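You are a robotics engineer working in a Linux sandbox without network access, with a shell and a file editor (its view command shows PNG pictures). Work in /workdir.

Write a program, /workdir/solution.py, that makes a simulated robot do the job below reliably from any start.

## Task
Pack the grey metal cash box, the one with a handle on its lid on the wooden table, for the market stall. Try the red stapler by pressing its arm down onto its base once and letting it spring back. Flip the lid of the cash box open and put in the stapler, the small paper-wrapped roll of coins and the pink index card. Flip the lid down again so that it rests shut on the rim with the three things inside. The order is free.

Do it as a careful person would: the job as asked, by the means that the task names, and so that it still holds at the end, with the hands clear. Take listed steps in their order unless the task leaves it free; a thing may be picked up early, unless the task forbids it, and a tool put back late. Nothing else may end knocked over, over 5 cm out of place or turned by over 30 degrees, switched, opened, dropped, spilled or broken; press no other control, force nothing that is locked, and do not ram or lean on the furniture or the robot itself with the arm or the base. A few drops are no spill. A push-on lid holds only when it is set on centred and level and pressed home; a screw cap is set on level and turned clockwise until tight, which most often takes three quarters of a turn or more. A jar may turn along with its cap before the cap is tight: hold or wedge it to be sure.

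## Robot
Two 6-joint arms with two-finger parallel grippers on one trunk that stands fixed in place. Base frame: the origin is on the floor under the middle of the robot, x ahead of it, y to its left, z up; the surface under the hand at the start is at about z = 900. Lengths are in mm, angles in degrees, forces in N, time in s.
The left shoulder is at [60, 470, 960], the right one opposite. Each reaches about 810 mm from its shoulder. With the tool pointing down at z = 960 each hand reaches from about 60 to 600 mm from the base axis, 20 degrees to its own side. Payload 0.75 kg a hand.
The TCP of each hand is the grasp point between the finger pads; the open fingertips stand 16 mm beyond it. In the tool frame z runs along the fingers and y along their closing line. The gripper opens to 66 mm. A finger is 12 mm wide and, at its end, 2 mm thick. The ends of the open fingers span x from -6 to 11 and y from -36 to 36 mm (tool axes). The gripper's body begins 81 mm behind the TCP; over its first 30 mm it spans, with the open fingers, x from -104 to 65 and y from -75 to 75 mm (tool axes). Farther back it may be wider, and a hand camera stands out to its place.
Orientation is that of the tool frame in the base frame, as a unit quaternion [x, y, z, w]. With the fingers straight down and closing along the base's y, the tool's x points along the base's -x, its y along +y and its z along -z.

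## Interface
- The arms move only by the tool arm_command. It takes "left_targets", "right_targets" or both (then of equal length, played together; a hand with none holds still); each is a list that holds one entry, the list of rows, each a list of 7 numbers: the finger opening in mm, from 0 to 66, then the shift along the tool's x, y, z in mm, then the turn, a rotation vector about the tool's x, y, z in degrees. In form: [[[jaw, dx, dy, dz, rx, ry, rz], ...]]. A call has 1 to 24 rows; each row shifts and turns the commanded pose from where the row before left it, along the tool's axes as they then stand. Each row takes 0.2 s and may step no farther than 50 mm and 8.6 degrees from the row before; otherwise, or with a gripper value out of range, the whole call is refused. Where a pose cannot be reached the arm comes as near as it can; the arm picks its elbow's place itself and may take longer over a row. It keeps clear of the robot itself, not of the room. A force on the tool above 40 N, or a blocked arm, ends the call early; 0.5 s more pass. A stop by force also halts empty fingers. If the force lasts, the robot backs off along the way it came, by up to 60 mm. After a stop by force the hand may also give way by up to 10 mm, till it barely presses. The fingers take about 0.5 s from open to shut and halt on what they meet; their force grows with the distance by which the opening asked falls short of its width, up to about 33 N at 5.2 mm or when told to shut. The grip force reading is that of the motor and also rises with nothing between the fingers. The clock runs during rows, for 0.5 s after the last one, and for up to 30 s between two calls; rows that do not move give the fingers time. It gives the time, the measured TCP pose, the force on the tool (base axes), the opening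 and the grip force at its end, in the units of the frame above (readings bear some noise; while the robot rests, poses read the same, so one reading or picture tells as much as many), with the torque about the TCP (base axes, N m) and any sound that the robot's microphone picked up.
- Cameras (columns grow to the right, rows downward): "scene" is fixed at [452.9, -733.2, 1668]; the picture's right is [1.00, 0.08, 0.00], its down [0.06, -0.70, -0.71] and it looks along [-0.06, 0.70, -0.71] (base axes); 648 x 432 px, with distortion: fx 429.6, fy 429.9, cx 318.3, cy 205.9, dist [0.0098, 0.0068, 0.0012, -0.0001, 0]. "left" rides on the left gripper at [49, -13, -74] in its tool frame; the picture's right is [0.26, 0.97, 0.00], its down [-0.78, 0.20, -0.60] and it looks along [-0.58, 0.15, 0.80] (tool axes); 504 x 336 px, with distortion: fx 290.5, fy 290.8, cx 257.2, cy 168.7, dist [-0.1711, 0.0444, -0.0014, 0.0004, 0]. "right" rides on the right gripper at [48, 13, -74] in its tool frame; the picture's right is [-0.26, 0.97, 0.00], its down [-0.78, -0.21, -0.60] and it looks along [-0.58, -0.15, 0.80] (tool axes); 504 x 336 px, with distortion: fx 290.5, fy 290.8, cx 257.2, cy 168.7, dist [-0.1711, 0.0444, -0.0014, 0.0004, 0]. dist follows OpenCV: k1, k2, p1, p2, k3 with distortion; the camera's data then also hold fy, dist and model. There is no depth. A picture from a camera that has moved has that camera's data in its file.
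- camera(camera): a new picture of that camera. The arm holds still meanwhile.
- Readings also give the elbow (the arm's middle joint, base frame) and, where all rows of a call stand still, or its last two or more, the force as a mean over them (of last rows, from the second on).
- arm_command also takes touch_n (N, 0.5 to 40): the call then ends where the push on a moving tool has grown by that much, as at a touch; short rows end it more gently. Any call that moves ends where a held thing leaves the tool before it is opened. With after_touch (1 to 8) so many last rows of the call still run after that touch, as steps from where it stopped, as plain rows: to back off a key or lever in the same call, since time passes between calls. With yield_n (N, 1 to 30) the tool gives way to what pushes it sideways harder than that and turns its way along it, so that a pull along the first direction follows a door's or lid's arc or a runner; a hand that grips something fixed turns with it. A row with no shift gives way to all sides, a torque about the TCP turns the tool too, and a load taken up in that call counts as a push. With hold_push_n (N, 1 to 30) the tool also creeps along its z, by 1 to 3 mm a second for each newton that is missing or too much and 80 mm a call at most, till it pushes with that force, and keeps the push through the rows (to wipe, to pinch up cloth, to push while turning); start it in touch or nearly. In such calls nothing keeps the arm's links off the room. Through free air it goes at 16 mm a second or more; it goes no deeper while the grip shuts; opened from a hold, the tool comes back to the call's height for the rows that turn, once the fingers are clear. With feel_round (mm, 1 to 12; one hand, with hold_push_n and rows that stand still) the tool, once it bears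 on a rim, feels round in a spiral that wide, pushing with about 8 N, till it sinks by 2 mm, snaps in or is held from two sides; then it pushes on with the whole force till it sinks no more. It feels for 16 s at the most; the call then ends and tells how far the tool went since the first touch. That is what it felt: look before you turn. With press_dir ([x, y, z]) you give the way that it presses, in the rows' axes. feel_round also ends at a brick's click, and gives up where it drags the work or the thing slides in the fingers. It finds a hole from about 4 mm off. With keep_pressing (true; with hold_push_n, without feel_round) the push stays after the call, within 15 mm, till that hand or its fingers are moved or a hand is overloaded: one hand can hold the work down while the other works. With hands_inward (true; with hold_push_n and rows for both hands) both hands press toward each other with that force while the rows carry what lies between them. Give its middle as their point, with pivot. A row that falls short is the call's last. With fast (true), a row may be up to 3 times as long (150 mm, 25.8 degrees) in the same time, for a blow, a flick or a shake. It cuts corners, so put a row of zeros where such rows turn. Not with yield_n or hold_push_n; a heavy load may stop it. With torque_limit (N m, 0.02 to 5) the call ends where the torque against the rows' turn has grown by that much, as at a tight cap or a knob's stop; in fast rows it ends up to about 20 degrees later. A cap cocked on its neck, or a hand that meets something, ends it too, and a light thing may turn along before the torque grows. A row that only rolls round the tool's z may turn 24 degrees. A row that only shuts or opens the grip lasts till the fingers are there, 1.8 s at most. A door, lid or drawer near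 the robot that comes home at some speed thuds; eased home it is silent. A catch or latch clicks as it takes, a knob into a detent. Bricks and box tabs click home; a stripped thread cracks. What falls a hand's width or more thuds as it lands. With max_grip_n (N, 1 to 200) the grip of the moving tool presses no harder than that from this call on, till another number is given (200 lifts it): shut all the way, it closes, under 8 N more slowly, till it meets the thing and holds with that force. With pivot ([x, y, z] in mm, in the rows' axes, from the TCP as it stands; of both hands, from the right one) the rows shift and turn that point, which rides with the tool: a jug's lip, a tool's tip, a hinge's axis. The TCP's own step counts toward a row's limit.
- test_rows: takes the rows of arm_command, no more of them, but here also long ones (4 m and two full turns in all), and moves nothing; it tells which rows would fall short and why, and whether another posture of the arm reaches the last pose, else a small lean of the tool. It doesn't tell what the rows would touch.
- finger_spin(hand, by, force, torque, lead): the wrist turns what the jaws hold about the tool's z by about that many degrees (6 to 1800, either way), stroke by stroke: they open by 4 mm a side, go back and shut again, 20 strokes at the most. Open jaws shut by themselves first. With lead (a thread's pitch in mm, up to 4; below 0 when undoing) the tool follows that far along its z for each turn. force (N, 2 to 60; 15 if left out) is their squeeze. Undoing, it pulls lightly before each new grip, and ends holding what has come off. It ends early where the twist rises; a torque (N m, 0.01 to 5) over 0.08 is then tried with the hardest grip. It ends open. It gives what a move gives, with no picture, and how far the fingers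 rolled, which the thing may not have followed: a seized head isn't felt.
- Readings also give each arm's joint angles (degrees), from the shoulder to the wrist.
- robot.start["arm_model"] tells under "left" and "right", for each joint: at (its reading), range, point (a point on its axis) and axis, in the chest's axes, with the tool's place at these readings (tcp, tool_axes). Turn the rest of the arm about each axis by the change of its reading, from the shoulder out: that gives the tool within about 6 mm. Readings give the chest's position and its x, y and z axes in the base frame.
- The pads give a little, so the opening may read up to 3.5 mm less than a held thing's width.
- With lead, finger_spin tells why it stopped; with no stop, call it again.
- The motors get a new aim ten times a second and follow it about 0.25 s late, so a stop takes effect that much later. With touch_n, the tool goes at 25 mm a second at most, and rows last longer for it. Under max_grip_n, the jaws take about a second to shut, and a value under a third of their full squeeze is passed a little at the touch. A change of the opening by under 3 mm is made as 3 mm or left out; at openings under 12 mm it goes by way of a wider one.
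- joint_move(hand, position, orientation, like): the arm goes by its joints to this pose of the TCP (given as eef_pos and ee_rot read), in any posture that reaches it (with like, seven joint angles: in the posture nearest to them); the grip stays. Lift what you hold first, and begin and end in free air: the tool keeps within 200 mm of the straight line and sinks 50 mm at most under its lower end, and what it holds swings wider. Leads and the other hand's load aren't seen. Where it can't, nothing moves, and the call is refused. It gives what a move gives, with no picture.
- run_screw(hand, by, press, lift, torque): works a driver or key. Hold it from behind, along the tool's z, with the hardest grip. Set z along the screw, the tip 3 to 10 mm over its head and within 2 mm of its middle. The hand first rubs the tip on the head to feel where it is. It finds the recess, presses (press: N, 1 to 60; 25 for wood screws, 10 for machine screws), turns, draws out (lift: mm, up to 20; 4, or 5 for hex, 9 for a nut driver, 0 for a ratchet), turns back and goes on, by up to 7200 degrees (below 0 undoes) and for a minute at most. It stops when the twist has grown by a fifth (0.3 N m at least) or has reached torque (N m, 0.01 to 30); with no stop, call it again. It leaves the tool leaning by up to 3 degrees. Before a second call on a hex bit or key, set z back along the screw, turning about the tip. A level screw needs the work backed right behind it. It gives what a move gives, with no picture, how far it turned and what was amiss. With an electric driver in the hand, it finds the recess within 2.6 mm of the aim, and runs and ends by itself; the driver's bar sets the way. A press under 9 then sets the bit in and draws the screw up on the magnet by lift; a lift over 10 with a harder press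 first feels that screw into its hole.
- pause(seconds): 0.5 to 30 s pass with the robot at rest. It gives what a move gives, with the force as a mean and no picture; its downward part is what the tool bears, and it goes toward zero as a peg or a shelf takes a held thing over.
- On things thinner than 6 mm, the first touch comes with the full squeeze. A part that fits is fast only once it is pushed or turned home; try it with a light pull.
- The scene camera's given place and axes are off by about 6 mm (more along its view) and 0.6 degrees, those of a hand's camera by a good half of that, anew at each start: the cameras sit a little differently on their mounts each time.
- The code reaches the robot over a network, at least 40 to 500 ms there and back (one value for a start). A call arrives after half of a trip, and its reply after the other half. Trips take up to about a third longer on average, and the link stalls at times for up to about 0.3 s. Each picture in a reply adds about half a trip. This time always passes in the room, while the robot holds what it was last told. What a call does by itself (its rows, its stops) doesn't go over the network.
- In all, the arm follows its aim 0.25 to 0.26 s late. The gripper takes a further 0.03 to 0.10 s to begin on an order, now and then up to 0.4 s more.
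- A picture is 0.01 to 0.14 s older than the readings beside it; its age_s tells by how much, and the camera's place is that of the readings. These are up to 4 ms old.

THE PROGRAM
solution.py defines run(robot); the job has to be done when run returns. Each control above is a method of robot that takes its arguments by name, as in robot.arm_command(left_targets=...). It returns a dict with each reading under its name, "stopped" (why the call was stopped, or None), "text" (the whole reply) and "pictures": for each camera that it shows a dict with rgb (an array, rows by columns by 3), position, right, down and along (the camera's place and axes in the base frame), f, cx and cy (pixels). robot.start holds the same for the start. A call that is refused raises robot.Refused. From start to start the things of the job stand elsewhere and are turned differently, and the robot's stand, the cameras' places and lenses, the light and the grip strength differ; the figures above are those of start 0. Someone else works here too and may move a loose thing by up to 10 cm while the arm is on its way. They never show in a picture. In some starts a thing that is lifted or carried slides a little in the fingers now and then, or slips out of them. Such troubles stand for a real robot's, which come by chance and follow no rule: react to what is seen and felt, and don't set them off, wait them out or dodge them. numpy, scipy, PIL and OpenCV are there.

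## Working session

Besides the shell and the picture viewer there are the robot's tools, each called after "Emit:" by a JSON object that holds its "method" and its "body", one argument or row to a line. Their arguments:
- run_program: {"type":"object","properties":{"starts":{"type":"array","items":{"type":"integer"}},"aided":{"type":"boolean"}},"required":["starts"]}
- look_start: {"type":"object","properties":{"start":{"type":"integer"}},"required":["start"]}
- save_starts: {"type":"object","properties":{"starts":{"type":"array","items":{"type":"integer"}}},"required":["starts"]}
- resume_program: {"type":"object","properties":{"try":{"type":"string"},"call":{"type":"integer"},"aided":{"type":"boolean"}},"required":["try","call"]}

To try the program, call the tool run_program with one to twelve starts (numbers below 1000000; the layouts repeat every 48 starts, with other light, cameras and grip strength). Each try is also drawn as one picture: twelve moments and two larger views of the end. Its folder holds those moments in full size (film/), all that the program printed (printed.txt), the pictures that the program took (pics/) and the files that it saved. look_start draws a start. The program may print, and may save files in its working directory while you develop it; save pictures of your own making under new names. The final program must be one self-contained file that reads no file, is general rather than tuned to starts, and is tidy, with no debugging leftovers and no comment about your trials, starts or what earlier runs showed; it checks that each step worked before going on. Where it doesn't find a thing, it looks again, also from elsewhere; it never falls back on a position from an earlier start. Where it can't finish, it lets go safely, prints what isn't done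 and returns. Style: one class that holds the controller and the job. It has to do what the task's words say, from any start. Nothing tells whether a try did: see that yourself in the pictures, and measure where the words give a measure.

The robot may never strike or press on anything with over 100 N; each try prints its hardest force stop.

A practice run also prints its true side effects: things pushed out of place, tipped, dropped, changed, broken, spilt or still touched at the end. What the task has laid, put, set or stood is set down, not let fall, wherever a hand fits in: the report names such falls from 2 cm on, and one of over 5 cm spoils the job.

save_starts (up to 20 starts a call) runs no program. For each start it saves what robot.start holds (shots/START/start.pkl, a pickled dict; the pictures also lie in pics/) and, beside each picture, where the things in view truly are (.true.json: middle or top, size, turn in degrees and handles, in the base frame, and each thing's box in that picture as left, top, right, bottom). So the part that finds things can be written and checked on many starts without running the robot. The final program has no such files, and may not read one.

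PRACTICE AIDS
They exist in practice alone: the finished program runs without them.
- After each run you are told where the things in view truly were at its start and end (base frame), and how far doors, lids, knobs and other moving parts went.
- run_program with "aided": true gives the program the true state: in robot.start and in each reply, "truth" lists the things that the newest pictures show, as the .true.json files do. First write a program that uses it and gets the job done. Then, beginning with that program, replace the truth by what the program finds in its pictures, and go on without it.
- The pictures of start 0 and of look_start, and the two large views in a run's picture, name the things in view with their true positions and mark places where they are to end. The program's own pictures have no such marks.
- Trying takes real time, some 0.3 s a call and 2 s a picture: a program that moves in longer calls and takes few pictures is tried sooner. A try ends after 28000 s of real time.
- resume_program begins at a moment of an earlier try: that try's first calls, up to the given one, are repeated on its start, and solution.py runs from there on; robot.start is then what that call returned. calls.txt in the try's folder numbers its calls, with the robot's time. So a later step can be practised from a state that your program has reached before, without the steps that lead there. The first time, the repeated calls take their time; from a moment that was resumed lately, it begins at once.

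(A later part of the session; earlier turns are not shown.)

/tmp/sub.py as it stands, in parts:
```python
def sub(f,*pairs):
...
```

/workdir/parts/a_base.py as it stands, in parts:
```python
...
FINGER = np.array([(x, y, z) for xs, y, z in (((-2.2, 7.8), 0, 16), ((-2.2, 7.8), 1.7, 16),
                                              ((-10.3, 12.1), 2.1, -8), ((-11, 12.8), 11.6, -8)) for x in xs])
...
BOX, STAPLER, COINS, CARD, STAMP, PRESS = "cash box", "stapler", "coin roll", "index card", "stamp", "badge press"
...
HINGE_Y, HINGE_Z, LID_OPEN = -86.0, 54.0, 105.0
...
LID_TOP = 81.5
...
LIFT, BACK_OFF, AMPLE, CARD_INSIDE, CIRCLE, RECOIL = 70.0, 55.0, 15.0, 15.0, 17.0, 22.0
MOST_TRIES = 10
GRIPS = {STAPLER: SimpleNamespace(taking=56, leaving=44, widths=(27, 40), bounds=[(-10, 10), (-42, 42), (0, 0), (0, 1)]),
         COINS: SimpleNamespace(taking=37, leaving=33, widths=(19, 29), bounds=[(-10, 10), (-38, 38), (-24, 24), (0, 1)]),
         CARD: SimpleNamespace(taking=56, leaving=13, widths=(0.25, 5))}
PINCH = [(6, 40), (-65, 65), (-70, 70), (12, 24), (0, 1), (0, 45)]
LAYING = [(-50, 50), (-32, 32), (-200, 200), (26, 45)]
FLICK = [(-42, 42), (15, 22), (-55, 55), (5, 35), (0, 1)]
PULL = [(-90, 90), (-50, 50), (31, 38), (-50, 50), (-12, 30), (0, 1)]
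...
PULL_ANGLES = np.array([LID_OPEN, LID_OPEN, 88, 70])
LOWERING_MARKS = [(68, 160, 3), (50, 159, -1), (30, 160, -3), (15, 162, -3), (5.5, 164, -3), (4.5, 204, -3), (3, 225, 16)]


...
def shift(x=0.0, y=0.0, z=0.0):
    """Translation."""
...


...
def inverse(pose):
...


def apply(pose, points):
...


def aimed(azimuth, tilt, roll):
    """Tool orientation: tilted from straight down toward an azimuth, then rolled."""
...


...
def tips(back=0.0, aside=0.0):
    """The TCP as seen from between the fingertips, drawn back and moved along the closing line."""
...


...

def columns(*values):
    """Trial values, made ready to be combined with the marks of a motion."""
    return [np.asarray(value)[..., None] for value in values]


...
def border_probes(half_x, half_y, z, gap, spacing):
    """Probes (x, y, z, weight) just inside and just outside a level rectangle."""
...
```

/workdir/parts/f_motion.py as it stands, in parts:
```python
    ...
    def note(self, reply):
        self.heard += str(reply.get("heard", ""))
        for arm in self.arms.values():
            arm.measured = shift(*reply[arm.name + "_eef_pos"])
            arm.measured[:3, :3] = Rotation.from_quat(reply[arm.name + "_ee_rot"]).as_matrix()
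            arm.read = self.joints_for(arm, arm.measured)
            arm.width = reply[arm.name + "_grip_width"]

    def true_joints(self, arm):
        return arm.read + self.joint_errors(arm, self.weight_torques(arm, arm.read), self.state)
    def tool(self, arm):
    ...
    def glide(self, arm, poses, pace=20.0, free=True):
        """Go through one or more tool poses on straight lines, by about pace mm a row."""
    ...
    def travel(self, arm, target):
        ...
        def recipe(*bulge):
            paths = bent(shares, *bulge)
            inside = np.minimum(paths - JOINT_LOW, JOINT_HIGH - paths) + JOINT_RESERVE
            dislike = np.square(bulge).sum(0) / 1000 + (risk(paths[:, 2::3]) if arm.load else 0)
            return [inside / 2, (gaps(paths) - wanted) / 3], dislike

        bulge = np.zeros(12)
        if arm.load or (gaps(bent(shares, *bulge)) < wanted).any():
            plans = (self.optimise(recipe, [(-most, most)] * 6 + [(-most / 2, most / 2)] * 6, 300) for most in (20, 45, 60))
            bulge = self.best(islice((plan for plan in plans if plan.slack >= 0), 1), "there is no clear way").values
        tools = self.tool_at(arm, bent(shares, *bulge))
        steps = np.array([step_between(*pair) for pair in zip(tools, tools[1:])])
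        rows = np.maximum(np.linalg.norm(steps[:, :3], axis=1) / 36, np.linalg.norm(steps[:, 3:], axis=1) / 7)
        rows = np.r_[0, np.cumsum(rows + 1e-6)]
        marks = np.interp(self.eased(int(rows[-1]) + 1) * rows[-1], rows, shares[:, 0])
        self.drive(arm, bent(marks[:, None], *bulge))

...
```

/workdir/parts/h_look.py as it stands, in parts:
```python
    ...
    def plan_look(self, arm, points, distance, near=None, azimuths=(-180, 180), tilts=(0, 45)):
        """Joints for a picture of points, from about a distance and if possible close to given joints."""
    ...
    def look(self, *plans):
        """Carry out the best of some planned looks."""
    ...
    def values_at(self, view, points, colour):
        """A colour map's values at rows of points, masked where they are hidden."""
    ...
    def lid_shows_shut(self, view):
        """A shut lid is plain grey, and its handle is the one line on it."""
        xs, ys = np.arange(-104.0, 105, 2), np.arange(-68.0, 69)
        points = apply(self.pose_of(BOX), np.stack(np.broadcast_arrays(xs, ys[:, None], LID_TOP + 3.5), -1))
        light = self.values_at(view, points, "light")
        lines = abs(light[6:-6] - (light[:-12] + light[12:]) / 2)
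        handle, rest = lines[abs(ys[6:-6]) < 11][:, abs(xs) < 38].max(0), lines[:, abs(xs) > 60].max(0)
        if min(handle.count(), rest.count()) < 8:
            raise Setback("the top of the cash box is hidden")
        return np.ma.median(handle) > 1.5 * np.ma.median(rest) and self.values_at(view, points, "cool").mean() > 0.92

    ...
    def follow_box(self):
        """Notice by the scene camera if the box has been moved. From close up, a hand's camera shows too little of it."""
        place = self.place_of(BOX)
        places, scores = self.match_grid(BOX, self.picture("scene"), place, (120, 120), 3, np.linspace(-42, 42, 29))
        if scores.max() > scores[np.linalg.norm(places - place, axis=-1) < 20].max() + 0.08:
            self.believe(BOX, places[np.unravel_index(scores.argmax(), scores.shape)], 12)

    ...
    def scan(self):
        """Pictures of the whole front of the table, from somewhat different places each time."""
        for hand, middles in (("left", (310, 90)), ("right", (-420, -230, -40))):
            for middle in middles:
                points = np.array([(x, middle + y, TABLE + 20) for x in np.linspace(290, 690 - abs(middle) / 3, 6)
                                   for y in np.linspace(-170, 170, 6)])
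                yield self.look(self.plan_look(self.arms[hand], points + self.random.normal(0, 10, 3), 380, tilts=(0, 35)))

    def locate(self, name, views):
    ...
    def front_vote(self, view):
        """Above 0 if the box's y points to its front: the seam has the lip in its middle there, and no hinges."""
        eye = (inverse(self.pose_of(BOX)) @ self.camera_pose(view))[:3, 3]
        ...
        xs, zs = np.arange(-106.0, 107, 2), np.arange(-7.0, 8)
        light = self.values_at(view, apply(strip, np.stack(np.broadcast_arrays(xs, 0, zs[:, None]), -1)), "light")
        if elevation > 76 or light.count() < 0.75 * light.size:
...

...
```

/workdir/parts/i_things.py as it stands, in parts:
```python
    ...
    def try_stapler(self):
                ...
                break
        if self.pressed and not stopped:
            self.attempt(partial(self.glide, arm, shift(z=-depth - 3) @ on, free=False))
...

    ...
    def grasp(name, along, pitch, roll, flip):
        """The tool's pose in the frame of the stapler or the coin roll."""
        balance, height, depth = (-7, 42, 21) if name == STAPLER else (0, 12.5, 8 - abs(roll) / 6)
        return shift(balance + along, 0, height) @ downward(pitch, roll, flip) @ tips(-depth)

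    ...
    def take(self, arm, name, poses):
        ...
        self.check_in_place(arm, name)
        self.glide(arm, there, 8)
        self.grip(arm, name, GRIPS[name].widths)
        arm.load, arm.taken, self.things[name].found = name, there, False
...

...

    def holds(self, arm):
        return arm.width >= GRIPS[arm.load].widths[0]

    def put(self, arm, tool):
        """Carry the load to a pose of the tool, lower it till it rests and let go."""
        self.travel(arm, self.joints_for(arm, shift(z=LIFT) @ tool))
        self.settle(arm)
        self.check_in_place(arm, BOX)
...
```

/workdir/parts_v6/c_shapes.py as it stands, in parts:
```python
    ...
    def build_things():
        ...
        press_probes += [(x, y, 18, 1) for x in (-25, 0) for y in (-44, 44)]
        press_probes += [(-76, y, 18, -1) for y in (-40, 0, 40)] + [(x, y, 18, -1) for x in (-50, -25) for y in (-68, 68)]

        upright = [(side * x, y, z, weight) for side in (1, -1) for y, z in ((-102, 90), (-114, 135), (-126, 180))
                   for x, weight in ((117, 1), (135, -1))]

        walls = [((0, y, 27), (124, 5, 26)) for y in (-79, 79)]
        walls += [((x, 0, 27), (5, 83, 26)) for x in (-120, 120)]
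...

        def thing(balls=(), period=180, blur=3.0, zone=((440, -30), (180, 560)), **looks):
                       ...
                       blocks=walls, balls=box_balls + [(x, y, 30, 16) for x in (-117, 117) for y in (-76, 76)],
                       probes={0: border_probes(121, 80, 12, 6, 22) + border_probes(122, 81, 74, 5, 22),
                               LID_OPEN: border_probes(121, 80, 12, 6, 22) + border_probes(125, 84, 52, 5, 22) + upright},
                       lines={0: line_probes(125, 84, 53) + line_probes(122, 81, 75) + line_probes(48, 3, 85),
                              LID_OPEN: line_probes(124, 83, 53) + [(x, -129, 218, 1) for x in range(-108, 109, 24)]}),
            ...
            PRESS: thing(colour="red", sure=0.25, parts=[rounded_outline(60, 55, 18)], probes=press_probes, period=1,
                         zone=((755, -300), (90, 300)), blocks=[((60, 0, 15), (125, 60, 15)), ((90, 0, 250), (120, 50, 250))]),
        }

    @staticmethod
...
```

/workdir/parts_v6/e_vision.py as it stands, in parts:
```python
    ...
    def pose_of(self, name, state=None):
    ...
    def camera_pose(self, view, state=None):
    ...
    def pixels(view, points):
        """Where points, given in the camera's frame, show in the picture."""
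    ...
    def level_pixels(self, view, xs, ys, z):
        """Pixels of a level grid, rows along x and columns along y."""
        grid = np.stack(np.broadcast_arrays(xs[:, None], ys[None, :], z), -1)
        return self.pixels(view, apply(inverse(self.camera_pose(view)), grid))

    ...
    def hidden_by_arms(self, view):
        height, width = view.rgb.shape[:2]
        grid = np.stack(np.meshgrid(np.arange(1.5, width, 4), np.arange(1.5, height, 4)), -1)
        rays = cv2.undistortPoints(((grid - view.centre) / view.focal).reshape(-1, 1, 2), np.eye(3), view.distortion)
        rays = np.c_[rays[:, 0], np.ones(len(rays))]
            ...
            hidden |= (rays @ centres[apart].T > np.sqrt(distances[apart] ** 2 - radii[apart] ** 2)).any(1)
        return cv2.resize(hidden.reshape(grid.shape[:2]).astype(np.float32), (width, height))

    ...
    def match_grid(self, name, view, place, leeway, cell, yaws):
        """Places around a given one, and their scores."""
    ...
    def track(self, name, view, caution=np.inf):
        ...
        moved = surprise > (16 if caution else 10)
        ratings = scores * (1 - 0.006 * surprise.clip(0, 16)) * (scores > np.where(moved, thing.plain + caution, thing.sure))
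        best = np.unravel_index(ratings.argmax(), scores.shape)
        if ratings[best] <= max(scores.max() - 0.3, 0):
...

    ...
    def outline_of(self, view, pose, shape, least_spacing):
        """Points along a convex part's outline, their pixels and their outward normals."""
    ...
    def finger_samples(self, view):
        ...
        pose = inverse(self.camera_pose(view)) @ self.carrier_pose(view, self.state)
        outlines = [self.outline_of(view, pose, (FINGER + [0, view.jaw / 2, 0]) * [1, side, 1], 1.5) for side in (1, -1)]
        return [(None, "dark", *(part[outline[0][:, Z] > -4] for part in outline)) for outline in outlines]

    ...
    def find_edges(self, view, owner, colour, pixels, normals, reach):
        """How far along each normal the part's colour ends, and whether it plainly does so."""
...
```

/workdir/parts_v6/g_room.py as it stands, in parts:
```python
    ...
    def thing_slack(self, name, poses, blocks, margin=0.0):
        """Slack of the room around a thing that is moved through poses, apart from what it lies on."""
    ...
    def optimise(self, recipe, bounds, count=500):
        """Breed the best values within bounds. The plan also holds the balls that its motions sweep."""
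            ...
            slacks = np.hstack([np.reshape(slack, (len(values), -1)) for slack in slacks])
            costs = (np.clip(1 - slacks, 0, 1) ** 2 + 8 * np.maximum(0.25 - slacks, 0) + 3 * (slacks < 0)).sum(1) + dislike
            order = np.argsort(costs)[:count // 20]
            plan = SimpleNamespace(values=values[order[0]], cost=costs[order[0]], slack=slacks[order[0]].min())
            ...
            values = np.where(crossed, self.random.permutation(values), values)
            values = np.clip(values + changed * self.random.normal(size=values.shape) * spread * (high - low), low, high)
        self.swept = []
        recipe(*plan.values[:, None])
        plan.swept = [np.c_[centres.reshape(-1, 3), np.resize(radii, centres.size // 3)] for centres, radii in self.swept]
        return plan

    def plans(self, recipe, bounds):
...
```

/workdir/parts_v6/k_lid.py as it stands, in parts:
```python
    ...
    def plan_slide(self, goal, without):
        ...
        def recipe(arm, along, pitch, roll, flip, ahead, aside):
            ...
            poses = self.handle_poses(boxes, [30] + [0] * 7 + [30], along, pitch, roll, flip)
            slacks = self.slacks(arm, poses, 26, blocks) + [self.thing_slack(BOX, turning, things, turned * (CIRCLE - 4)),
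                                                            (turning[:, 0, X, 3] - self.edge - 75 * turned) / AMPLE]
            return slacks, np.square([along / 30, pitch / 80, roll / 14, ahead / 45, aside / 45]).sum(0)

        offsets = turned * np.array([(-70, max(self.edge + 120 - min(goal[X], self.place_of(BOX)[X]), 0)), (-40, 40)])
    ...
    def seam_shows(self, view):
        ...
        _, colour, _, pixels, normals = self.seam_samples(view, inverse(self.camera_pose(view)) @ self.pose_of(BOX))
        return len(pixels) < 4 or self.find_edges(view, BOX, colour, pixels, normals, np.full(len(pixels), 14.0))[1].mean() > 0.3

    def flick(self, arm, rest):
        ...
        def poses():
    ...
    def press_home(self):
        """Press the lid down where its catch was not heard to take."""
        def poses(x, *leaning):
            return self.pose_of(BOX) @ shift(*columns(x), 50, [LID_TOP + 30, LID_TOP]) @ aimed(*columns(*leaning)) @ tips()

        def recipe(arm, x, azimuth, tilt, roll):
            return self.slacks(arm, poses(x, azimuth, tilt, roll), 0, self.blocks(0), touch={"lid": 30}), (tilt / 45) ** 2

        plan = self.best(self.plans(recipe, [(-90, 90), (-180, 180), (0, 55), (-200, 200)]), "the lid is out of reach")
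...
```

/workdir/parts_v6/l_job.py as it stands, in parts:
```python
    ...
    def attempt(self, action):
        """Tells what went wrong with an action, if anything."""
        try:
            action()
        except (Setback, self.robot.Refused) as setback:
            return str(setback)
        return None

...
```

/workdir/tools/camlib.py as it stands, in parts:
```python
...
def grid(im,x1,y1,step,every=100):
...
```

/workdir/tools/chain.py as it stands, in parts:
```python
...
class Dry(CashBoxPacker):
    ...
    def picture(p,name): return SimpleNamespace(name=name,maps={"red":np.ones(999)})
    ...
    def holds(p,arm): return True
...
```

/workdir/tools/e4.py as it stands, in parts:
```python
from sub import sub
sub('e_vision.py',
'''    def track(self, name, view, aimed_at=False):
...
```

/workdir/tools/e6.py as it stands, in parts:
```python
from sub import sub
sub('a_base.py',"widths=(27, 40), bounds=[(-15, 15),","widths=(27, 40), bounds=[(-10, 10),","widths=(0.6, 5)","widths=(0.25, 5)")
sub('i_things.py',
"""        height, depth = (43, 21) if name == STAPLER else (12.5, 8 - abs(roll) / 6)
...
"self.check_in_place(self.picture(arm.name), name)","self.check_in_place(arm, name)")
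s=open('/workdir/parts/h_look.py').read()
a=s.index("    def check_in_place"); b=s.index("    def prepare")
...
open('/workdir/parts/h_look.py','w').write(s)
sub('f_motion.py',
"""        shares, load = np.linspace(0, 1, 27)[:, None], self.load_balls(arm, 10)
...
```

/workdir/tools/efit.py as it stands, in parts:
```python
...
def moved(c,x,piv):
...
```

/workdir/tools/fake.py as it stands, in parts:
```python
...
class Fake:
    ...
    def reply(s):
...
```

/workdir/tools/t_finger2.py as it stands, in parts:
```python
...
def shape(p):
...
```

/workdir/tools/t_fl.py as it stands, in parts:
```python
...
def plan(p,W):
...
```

View /workdir/view/v.png

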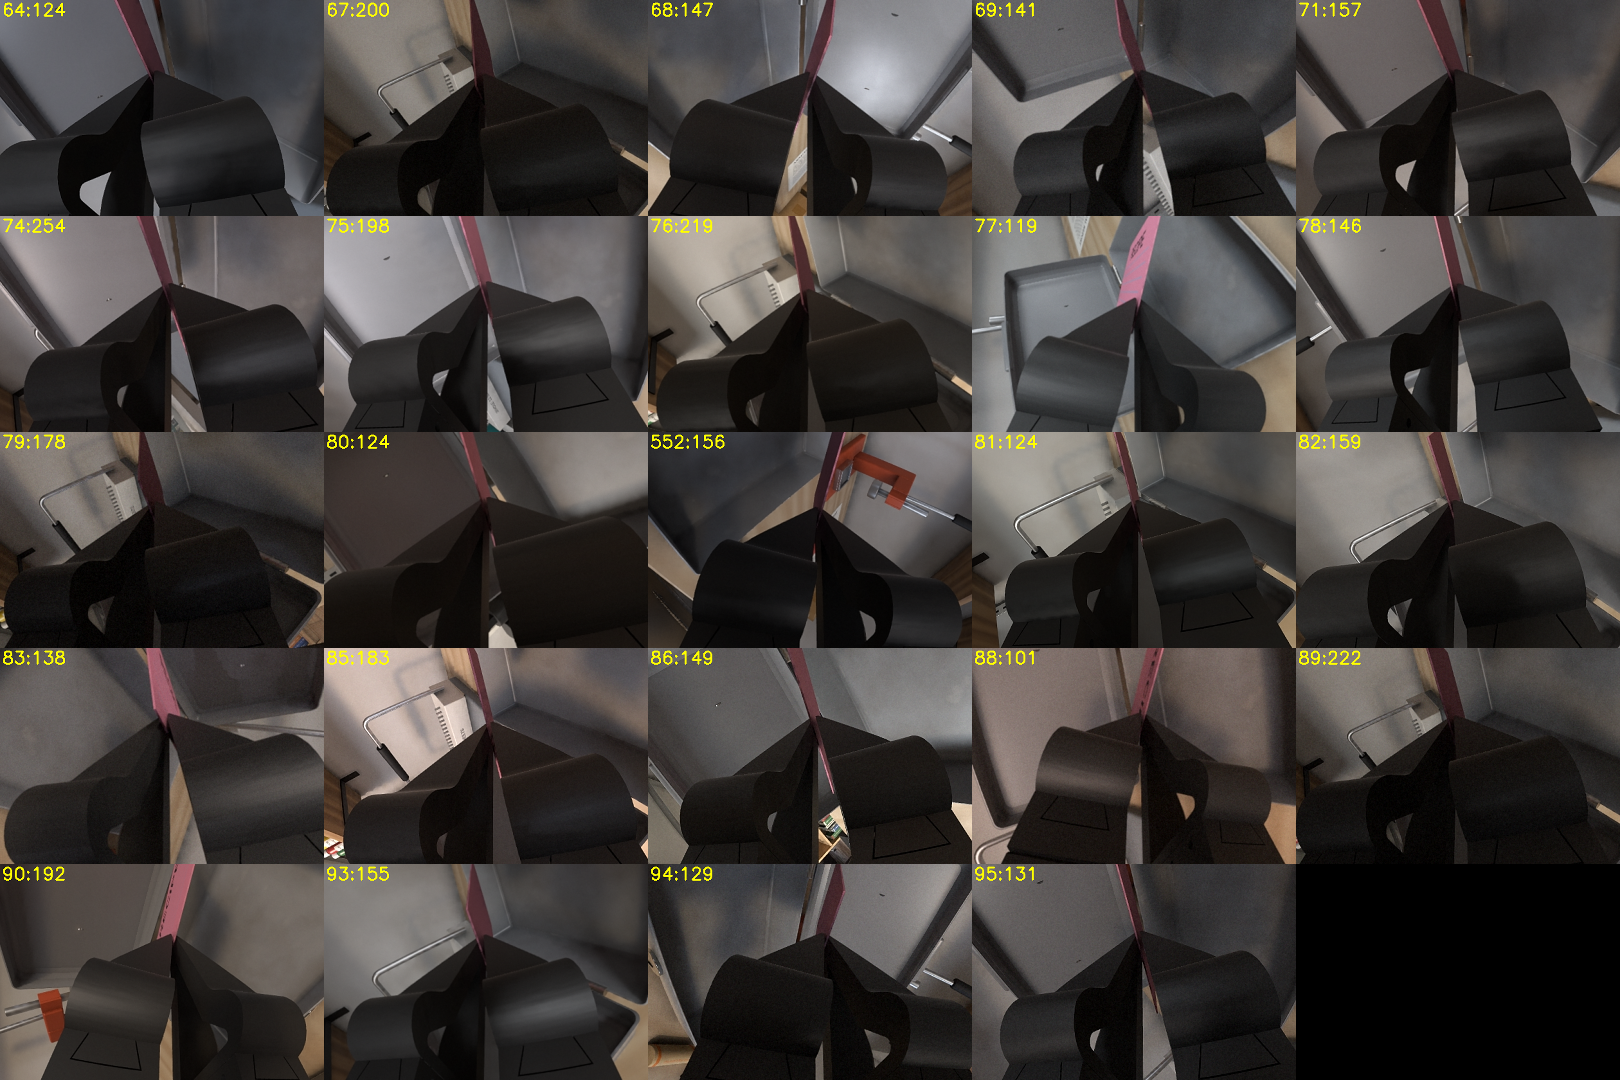

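```bash
cd /workdir; rm -rf parts_v6; cp -r parts parts_v7; cd tools; cat > e7.py <<'E'
from sub import sub
sub('a_base.py','widths=(0.25, 5))}','widths=(0, 5))}')
sub('i_things.py','''    def holds(self, arm):
        return arm.width >= GRIPS[arm.load].widths[0]
''','''    def holds(self, arm):
        """Whether the load is between the fingers. The card may be too thin for the jaws to tell, but it shows."""
        if arm.load != CARD or arm.width > 0.25:
            return arm.width >= GRIPS[arm.load].widths[0]
        ahead = apply(self.tool(arm), grid(np.arange(-40, 41, 4)[:, None], np.arange(-20, 21), 40))
        return np.median(self.values_at(self.picture(arm.name), ahead, "pink").data.sum(1)) > 0.7
''','(0, 12.5, 8 - abs(roll) / 6)','(0, 12.5, 11 - abs(roll) / 6)',
'''        self.glide(arm, there, 8)
        self.grip''','''        self.glide(arm, there, 8, False)
        self.grip''',
'if self.pressed and not stopped:','if self.pressed and not stopped and arm.force < 30:')
sub('f_motion.py','''            arm.width = reply[arm.name + "_grip_width"]
''','''            arm.width = reply[arm.name + "_grip_width"]
            arm.force = np.linalg.norm(reply[arm.name + "_ft_force"])
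''')
sub('a_base.py','''def columns(*values):''','''def grid(x, y, z):
    """Points whose coordinates are broadcast against each other."""
    return np.stack(np.broadcast_arrays(x, y, z), -1).astype(float)


def columns(*values):''')
sub('e_vision.py','''        grid = np.stack(np.broadcast_arrays(xs[:, None], ys[None, :], z), -1)
        return self.pixels(view, apply(inverse(self.camera_pose(view)), grid))''','''        return self.pixels(view, apply(inverse(self.camera_pose(view)), grid(xs[:, None], ys, z)))''',
'''        grid = np.stack(np.meshgrid(np.arange(1.5, width, 4), np.arange(1.5, height, 4)), -1)
        rays = cv2.undistortPoints(((grid - view.centre) / view.focal).reshape(-1, 1, 2), np.eye(3), view.distortion)''',
'''        pixels = np.stack(np.meshgrid(np.arange(1.5, width, 4), np.arange(1.5, height, 4)), -1)
        rays = cv2.undistortPoints(((pixels - view.centre) / view.focal).reshape(-1, 1, 2), np.eye(3), view.distortion)''',
'hidden.reshape(grid.shape[:2])','hidden.reshape(pixels.shape[:2])')
sub('h_look.py','np.stack(np.broadcast_arrays(xs, ys[:, None], LID_TOP + 3.5), -1))','grid(xs, ys[:, None], LID_TOP + 3.5))',
'np.stack(np.broadcast_arrays(xs, 0, zs[:, None]), -1))','grid(xs, 0, zs[:, None]))',
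'''        if scores.max() > scores[np.linalg.norm(places - place, axis=-1) < 20].max() + 0.08:
''','''        offsets = np.linalg.norm(places - place, axis=-1)
        if scores[offsets > 40].max() > scores[offsets < 20].max() + 0.08:
''')
E
python3 e7.py; cd ..; python3 tools/build.py; awk 'length>120 {print FILENAME":"FNR": "length}' parts/*.py; cat tools/allchain.sh tools/short.sh; cat tools/chain.py | head -70
```

```text
1973 lines
parts/a_base.py:48: 121
parts/a_base.py:49: 122
parts/a_base.py:58: 122
parts/c_shapes.py:28: 122
parts/c_shapes.py:52: 122
parts/c_shapes.py:60: 127
parts/e_vision.py:210: 125
parts/e_vision.py:253: 121
parts/f_motion.py:154: 124
parts/g_room.py:109: 123
parts/g_room.py:116: 121
parts/g_room.py:119: 122
parts/h_look.py:122: 122
parts/h_look.py:160: 123
parts/k_lid.py:37: 122
parts/k_lid.py:142: 129
parts/k_lid.py:221: 123
parts/k_lid.py:224: 122
#!/bin/bash
cd /workdir; export OMP_NUM_THREADS=1
printf '%s\n' "$@" | xargs -P2 -n1 timeout 400 python3 tools/chain.py > /tmp/chain.txt 2>&1; grep -E "^[0-9]|Error" /tmp/chain.txt | sort -n | uniq
sed -E 's/ (lid|turn|stand):[lr][01]\.[0-9]//g; s/ put:[lr][0-9.]+//g; s/ press:[lr]0\.[0-9]//; s/ (drag|pinch|pull):[lr]0\.[0-9]//g'
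# kinematic run of the whole job with perfect perception
from plib import *
from fake import Fake
class Dry(CashBoxPacker):
    def survey(p):
        T=truth(p.s)
        for n in p.things: p.believe(n,tp(T,n))
        p.edge=edge_of(p.s); p.left_end=p.place_of(CARD)[1]+70
        p.tray_side=p.spots(BOX)[:,1].max()+12+p.tray; p.box_home=p.place_of(BOX); p.right_end=min(p.place_of(STAMP)[1]-105,-440)
    def picture(p,name): return SimpleNamespace(name=name,maps={"red":np.ones(999)})
    def observe(p,view,wanted=None): return True
    def inspect(p,arm=None): return None
    def seam_shows(p,view): return True
    def check_in_place(p,*a): pass
    def flick(p,arm,rest):
        super().flick(arm,rest); p.believe(BOX,place_in(p.pose_of(BOX)@shift(0,-8)@turn(Z,p.random.normal(0,3))))
    def measure_edge(p,*a): pass
    def find(p,arm,name,near=None): pass
    def rediscover(p,name): raise Setback('lost '+name)
    def grip(p,arm,name,w): p.set_jaw(arm,0)
    def holds(p,arm): return True
    def sink(p,arm,pose,most,lag=5): p.glide(arm,pose,free=False); return True
    def drive(p,arm,path,free=True):
        p.send(arm,p.tool_at(arm,np.array(path))); arm.goal=path[-1]
    def try_stapler(p):
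        try: super().try_stapler()
        except Setback as e:
            if 'lost' not in str(e): raise
        p.pressed=True
    def shut_lid(p): super().shut_lid(); p.latched=True; p.believe(BOX,p.place_of(BOX)+p.random.normal(0,[8,8,3]))
    def best(p,plans,complaint=''):
        q=CashBoxPacker.best(plans,complaint)
        if hasattr(q,'arm'): p.ev.append('%s:%s%.1f'%(KEY.get(complaint.split(' cannot')[-1].split(' for ')[0],complaint),q.arm.name[0],q.cost))
        return q
    def attempt(p,action):
        try: action()
        except Setback as e:
            import traceback; tb=[f.name for f in traceback.extract_tb(e.__traceback__)]
            if 'way' in str(e): p.ev.append('['+'>'.join(tb[-4:])+']')
            return str(e)
    def set_aside(p,name,*a): p.ev.append('ASIDE(%s)'%name[:4]); super().set_aside(name,*a)
    def slide_box(p,goal): p.ev.append('MOVE(%d,%d,%d)'%tuple(wrapped(goal-p.place_of(BOX)))); super().slide_box(goal)
KEY={'':'stand',' be pressed':'press','the lid is out of reach':'lid',' be turned':'turn',' be slid to a good place':'drag',' be taken from where it lies':'pinch',' be brought into the box':'pack',' be put into the box':'put','there is no other place':'stage','the open lid is out of reach':'pull'}
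if __name__=='__main__':
    import vis; vis.MOST_TRIES=2
    for s in map(int,sys.argv[1:]):
        t=time.time(); p=Dry(Fake(s)); p.s=s; p.ev=[]; p.tray=23
        import builtins; pr=builtins.print; builtins.print=lambda *a,**k:(p.ev.append('<<'+a[0].split(': ')[-1]+'>>'),setattr(p,'steps_left',lambda:[]) if sum('<<' in e for e in p.ev)>1 else 0)
        try: p.work()
        finally: builtins.print=pr
        print(s,'%ds'%(time.time()-t),' '.join(p.ev),flush=True)
```

```bash
cd /workdir/tools; cat > e8.py <<'E'
from sub import sub
sub('a_base.py','''GRIPS = {STAPLER: SimpleNamespace(taking=56, leaving=44, widths=(27, 40), bounds=[(-10, 10), (-42, 42), (0, 0), (0, 1)]),
         COINS: SimpleNamespace(taking=37, leaving=33, widths=(19, 29), bounds=[(-10, 10), (-38, 38), (-24, 24), (0, 1)]),
         CARD: SimpleNamespace(taking=56, leaving=13, widths=(0, 5))}
''','''GRIPS = {
    STAPLER: SimpleNamespace(taking=56, leaving=44, widths=(27, 40), bounds=[(-10, 10), (-42, 42), (0, 0), (0, 1)]),
    COINS: SimpleNamespace(taking=37, leaving=33, widths=(19, 29), bounds=[(-10, 10), (-38, 38), (-24, 24), (0, 1)]),
    CARD: SimpleNamespace(taking=56, leaving=13, widths=(0, 5)),
}
''','''LOWERING_MARKS = [(68, 160, 3), (50, 159, -1), (30, 160, -3), (15, 162, -3), (5.5, 164, -3), (4.5, 204, -3), (3, 225, 16)]''',
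'''LOWERING_MARKS = [(68, 160, 3), (50, 159, -1), (30, 160, -3), (15, 162, -3), (5.5, 164, -3),
                  (4.5, 204, -3), (3, 225, 16)]''')
sub('c_shapes.py','''        press_probes += [(-76, y, 18, -1) for y in (-40, 0, 40)] + [(x, y, 18, -1) for x in (-50, -25) for y in (-68, 68)]
''','''        press_probes += [(-76, y, 18, -1) for y in (-40, 0, 40)]
        press_probes += [(x, y, 18, -1) for x in (-50, -25) for y in (-68, 68)]
''','''                       probes={0: border_probes(121, 80, 12, 6, 22) + border_probes(122, 81, 74, 5, 22),
                               LID_OPEN: border_probes(121, 80, 12, 6, 22) + border_probes(125, 84, 52, 5, 22) + upright},
''','''                       probes={0: foot_probes + border_probes(122, 81, 74, 5, 22),
                               LID_OPEN: foot_probes + border_probes(125, 84, 52, 5, 22) + open_lid_probes},
''','''
        upright = [(side * x, y, z, weight) for side in (1, -1) for y, z in ((-102, 90), (-114, 135), (-126, 180))
                   for x, weight in ((117, 1), (135, -1))]
''','''        foot_probes = border_probes(121, 80, 12, 6, 22)
        open_lid_probes = [(side * x, y, z, weight) for side in (1, -1)
                           for y, z in ((-102, 90), (-114, 135), (-126, 180)) for x, weight in ((117, 1), (135, -1))]
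''','''                         zone=((755, -300), (90, 300)), blocks=[((60, 0, 15), (125, 60, 15)), ((90, 0, 250), (120, 50, 250))]),
''','''                         zone=((755, -300), (90, 300)),
                         blocks=[((60, 0, 15), (125, 60, 15)), ((90, 0, 250), (120, 50, 250))]),
''')
sub('e_vision.py','''        ratings = scores * (1 - 0.006 * surprise.clip(0, 16)) * (scores > np.where(moved, thing.plain + caution, thing.sure))
''','''        needed = np.where(moved, thing.plain + caution, thing.sure)
        ratings = scores * (1 - 0.006 * surprise.clip(0, 16)) * (scores > needed)
''','''        outlines = [self.outline_of(view, pose, (FINGER + [0, view.jaw / 2, 0]) * [1, side, 1], 1.5) for side in (1, -1)]
''','''        finger = FINGER + [0, view.jaw / 2, 0]
        outlines = [self.outline_of(view, pose, finger * [1, side, 1], 1.5) for side in (1, -1)]
''')
sub('f_motion.py','''            plans = (self.optimise(recipe, [(-most, most)] * 6 + [(-most / 2, most / 2)] * 6, 300) for most in (20, 45, 60))
''','''            bounds = np.array([(-1, 1)] * 6 + [(-0.5, 0.5)] * 6)
            plans = (self.optimise(recipe, most * bounds, 300) for most in (20, 45, 60))
''')
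sub('g_room.py','''            costs = (np.clip(1 - slacks, 0, 1) ** 2 + 8 * np.maximum(0.25 - slacks, 0) + 3 * (slacks < 0)).sum(1) + dislike
''','''            penalties = np.clip(1 - slacks, 0, 1) ** 2 + 8 * np.maximum(0.25 - slacks, 0) + 3 * (slacks < 0)
            costs = penalties.sum(1) + dislike
''','''            values = np.clip(values + changed * self.random.normal(size=values.shape) * spread * (high - low), low, high)
''','''            values = (values + changed * self.random.normal(size=values.shape) * spread * (high - low)).clip(low, high)
''','''        plan.swept = [np.c_[centres.reshape(-1, 3), np.resize(radii, centres.size // 3)] for centres, radii in self.swept]
''','''        plan.swept = [np.c_[centres.reshape(-1, 3), np.resize(radii, centres.size // 3)]
                      for centres, radii in self.swept]
''')
sub('h_look.py','''        places, scores = self.match_grid(BOX, self.picture("scene"), place, (120, 120), 3, np.linspace(-42, 42, 29))
''','''        places, scores = self.match_grid(BOX, self.picture("scene"), place, (120, 120), 3, np.linspace(-42, 42, 29))
''','''"""Notice by the scene camera if the box has been moved. From close up, a hand's camera shows too little of it."""''',
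'''"""Notice by the scene camera if the box has been moved. From close up, a hand's camera shows too little."""''',
'''                yield self.look(self.plan_look(self.arms[hand], points + self.random.normal(0, 10, 3), 380, tilts=(0, 35)))
''','''                points += self.random.normal(0, 10, 3)
                yield self.look(self.plan_look(self.arms[hand], points, 380, tilts=(0, 35)))
''')
sub('k_lid.py','''            slacks = self.slacks(arm, poses, 26, blocks) + [self.thing_slack(BOX, turning, things, turned * (CIRCLE - 4)),
                                                            (turning[:, 0, X, 3] - self.edge - 75 * turned) / AMPLE]
''','''            slacks = self.slacks(arm, poses, 26, blocks)
            slacks.append(self.thing_slack(BOX, turning, things, turned * (CIRCLE - 4)))
            slacks.append((turning[:, 0, X, 3] - self.edge - 75 * turned) / AMPLE)
''','''        return len(pixels) < 4 or self.find_edges(view, BOX, colour, pixels, normals, np.full(len(pixels), 14.0))[1].mean() > 0.3
''','''        reach = np.full(len(pixels), 14.0)
        return len(pixels) < 4 or self.find_edges(view, BOX, colour, pixels, normals, reach)[1].mean() > 0.3
''','''        def poses(x, *leaning):
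            return self.pose_of(BOX) @ shift(*columns(x), 50, [LID_TOP + 30, LID_TOP]) @ aimed(*columns(*leaning)) @ tips()

        def recipe(arm, x, azimuth, tilt, roll):
            return self.slacks(arm, poses(x, azimuth, tilt, roll), 0, self.blocks(0), touch={"lid": 30}), (tilt / 45) ** 2
''','''        def poses(*values):
            x, *leaning = columns(*values)
            return self.pose_of(BOX) @ shift(x, 50, [LID_TOP + 30, LID_TOP]) @ aimed(*leaning) @ tips()

        def recipe(arm, x, azimuth, tilt, roll):
            slacks = self.slacks(arm, poses(x, azimuth, tilt, roll), 0, self.blocks(0), touch={"lid": 30})
            return slacks, (tilt / 45) ** 2
''')
sub('l_job.py','''        """Tells what went wrong with an action, if anything."""
        try:
            action()
        except (Setback, self.robot.Refused) as setback:
            return str(setback)
''','''        """Tells what went wrong with an action, if anything. A useless picture may upset the numerics as well."""
        try:
            action()
        except (Setback, self.robot.Refused, ValueError, IndexError, cv2.error) as setback:
            return str(setback) or "no reason was given"
''')
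E
python3 e8.py; cd ..; python3 tools/build.py; awk 'length>120 {print FILENAME":"FNR": "length}' parts/*.py; cat tools/fake.py | head -30; python3 -m pyflakes solution.py 2>&1 | head; sh tools/allchain.sh $(seq 0 23) | sh tools/short.sh | cut -c1-200
```

```text
1988 lines
# kinematic stand-in for the robot (no physics; pictures are the start's)
import sys; sys.path[:0]=['/workdir/tools']
from truth import *
from scipy.spatial.transform import Rotation as R_
class Fake:
    class Refused(Exception): pass
    def __init__(s,n):
        s.start=start(n); s.r={k:v for k,v in s.start.items() if k!='pictures'}; s.r['stopped']=None; s.pose={h:(np.array(s.r[h+'_eef_pos'],float),R_.from_quat(s.r[h+'_ee_rot'])) for h in('left','right')}
    def reply(s):
        for h,(p,R) in s.pose.items(): s.r[h+'_eef_pos']=p.tolist(); s.r[h+'_ee_rot']=R.as_quat().tolist()
        return dict(s.r)
    def joint_move(s,hand,position,orientation): s.pose[hand]=(np.array(position),R_.from_quat(orientation)); return s.reply()
    def arm_command(s,**k):
        for h in s.pose:
            for w in k.get(h+'_targets',[[]])[0]:
                assert np.linalg.norm(w[1:4])<=(150 if k.get("fast") else 50) and np.linalg.norm(w[4:])<=8.6 and 0<=w[0]<=66,w
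                p,R=s.pose[h]; s.pose[h]=(p+R.apply(w[1:4]),R*R_.from_rotvec(w[4:],degrees=True)); s.r[h+'_grip_width']=w[0]; s.r['time']+=.2
        s.r['time']+=.8; return s.reply()
    def camera(s,camera):
        pic=dict(s.start['pictures'][camera])
        if camera!='scene':
            p0,R0=np.array(s.start[camera+'_eef_pos']),R_.from_quat(s.start[camera+'_ee_rot']); p,R=s.pose[camera]; D=R*R0.inv()
            pic['position']=p+D.apply(pic['position']-p0)
            for a in('right','down','along'): pic[a]=D.apply(pic[a])
        return {'pictures':{camera:pic}}
if __name__=='__main__':
    import os; os.chdir('/tmp'); exec(open('/workdir/solution.py').read()); run(Fake(int(sys.argv[1])))
python3.13: No module named pyflakes
0 25s ASIDE(stap) stage:l1.1 MOVE(-14,-30,36) pack:r0.0 pack:r0.0 MOVE(1,35,-36)
1 32s ASIDE(stap) stage:l0.6 MOVE(-50,26,2) pack:r4.2 pack:l0.5 MOVE(52,0,-7)
2 36s turn:r2.8 ASIDE(stap) stage:l2.7 stage:r0.6 ASIDE(coin) stage:r0.4 MOVE(-35,-62,16) turn:r2.8 pack:r1.1 pack:r0.4 MOVE(44,43,-16) turn:l2.2
3 22s ASIDE(stap) stage:l3.8 pack:r4.0 pack:r0.9 pull:r3.6
4 26s ASIDE(stap) stage:l1.6 MOVE(-36,-27,44) pack:r0.3 pack:r0.4 MOVE(19,37,-38)
5 32s turn:r3.0 ASIDE(stap) stage:l0.8 stage:r0.7 MOVE(-44,5,-27) turn:r3.0 pack:r0.4 pack:r0.2 MOVE(44,3,18) turn:r3.0
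6 24s ASIDE(stap) stage:l0.6 pack:r3.3 pack:r1.0 pull:r1.2
7 19s pack:r2.6 pack:r1.3 pull:r1.6
8 29s ASIDE(stap) stage:r0.9 ASIDE(coin) stage:r0.0 MOVE(-37,-1,-64) pack:r0.0 pack:r0.0 MOVE(46,-20,70)
9 22s MOVE(-46,-23,66) drag:l1.4 pack:r0.2 pack:r0.4 MOVE(38,27,-60)
10 22s ASIDE(stap) stage:l0.5 pack:r0.3 pack:r0.8
11 17s pack:r0.3 pack:r0.3
12 33s ASIDE(stap) stage:l0.0 stage:r0.6 ASIDE(coin) stage:r0.0 MOVE(-35,-4,-62) pack:r0.1 pack:r0.0 MOVE(42,-13,58)
13 29s ASIDE(stap) stage:r2.6 ASIDE(coin) stage:r3.9 MOVE(-23,-1,-60) pack:r0.1 pack:r0.0 MOVE(32,-20,66)
14 25s press:l1.7 ASIDE(coin) stage:r0.3 MOVE(-21,-41,47) pack:r0.1 pack:r0.5 MOVE(10,35,-49)
15 18s pack:r0.2 pack:r0.7
16 21s MOVE(-19,-28,40) pack:r0.0 pack:r0.1 MOVE(3,35,-37)
17 28s ASIDE(stap) stage:l0.6 ASIDE(coin) stage:r1.4 stand:l2.1 pack:r2.8 pack:l2.3 pull:r1.3
18 30s ASIDE(coin) stage:r0.5 stage:l1.2 MOVE(0,4,80) pack:l0.0 pack:l0.1 MOVE(-1,-5,-82)
19 33s ASIDE(stap) stage:l0.0 stage:r0.8 ASIDE(coin) stage:r0.0 MOVE(-43,-5,-70) pack:r0.1 pack:r0.0 MOVE(61,-11,70)
20 22s ASIDE(coin) stage:r0.2 stand:l3.1 pack:r0.3 pack:l3.1 pull:l1.7
21 20s MOVE(-14,-30,39) pack:r0.0 pack:r0.3 MOVE(-1,38,-35)
22 19s MOVE(-19,-23,46) pack:r0.2 pack:r0.0 MOVE(2,31,-42)
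23 25s ASIDE(stap) stage:r0.0 ASIDE(coin) stage:r0.0 MOVE(-44,-28,45) pack:r0.0 pack:r0.1 MOVE(32,41,-44)
```

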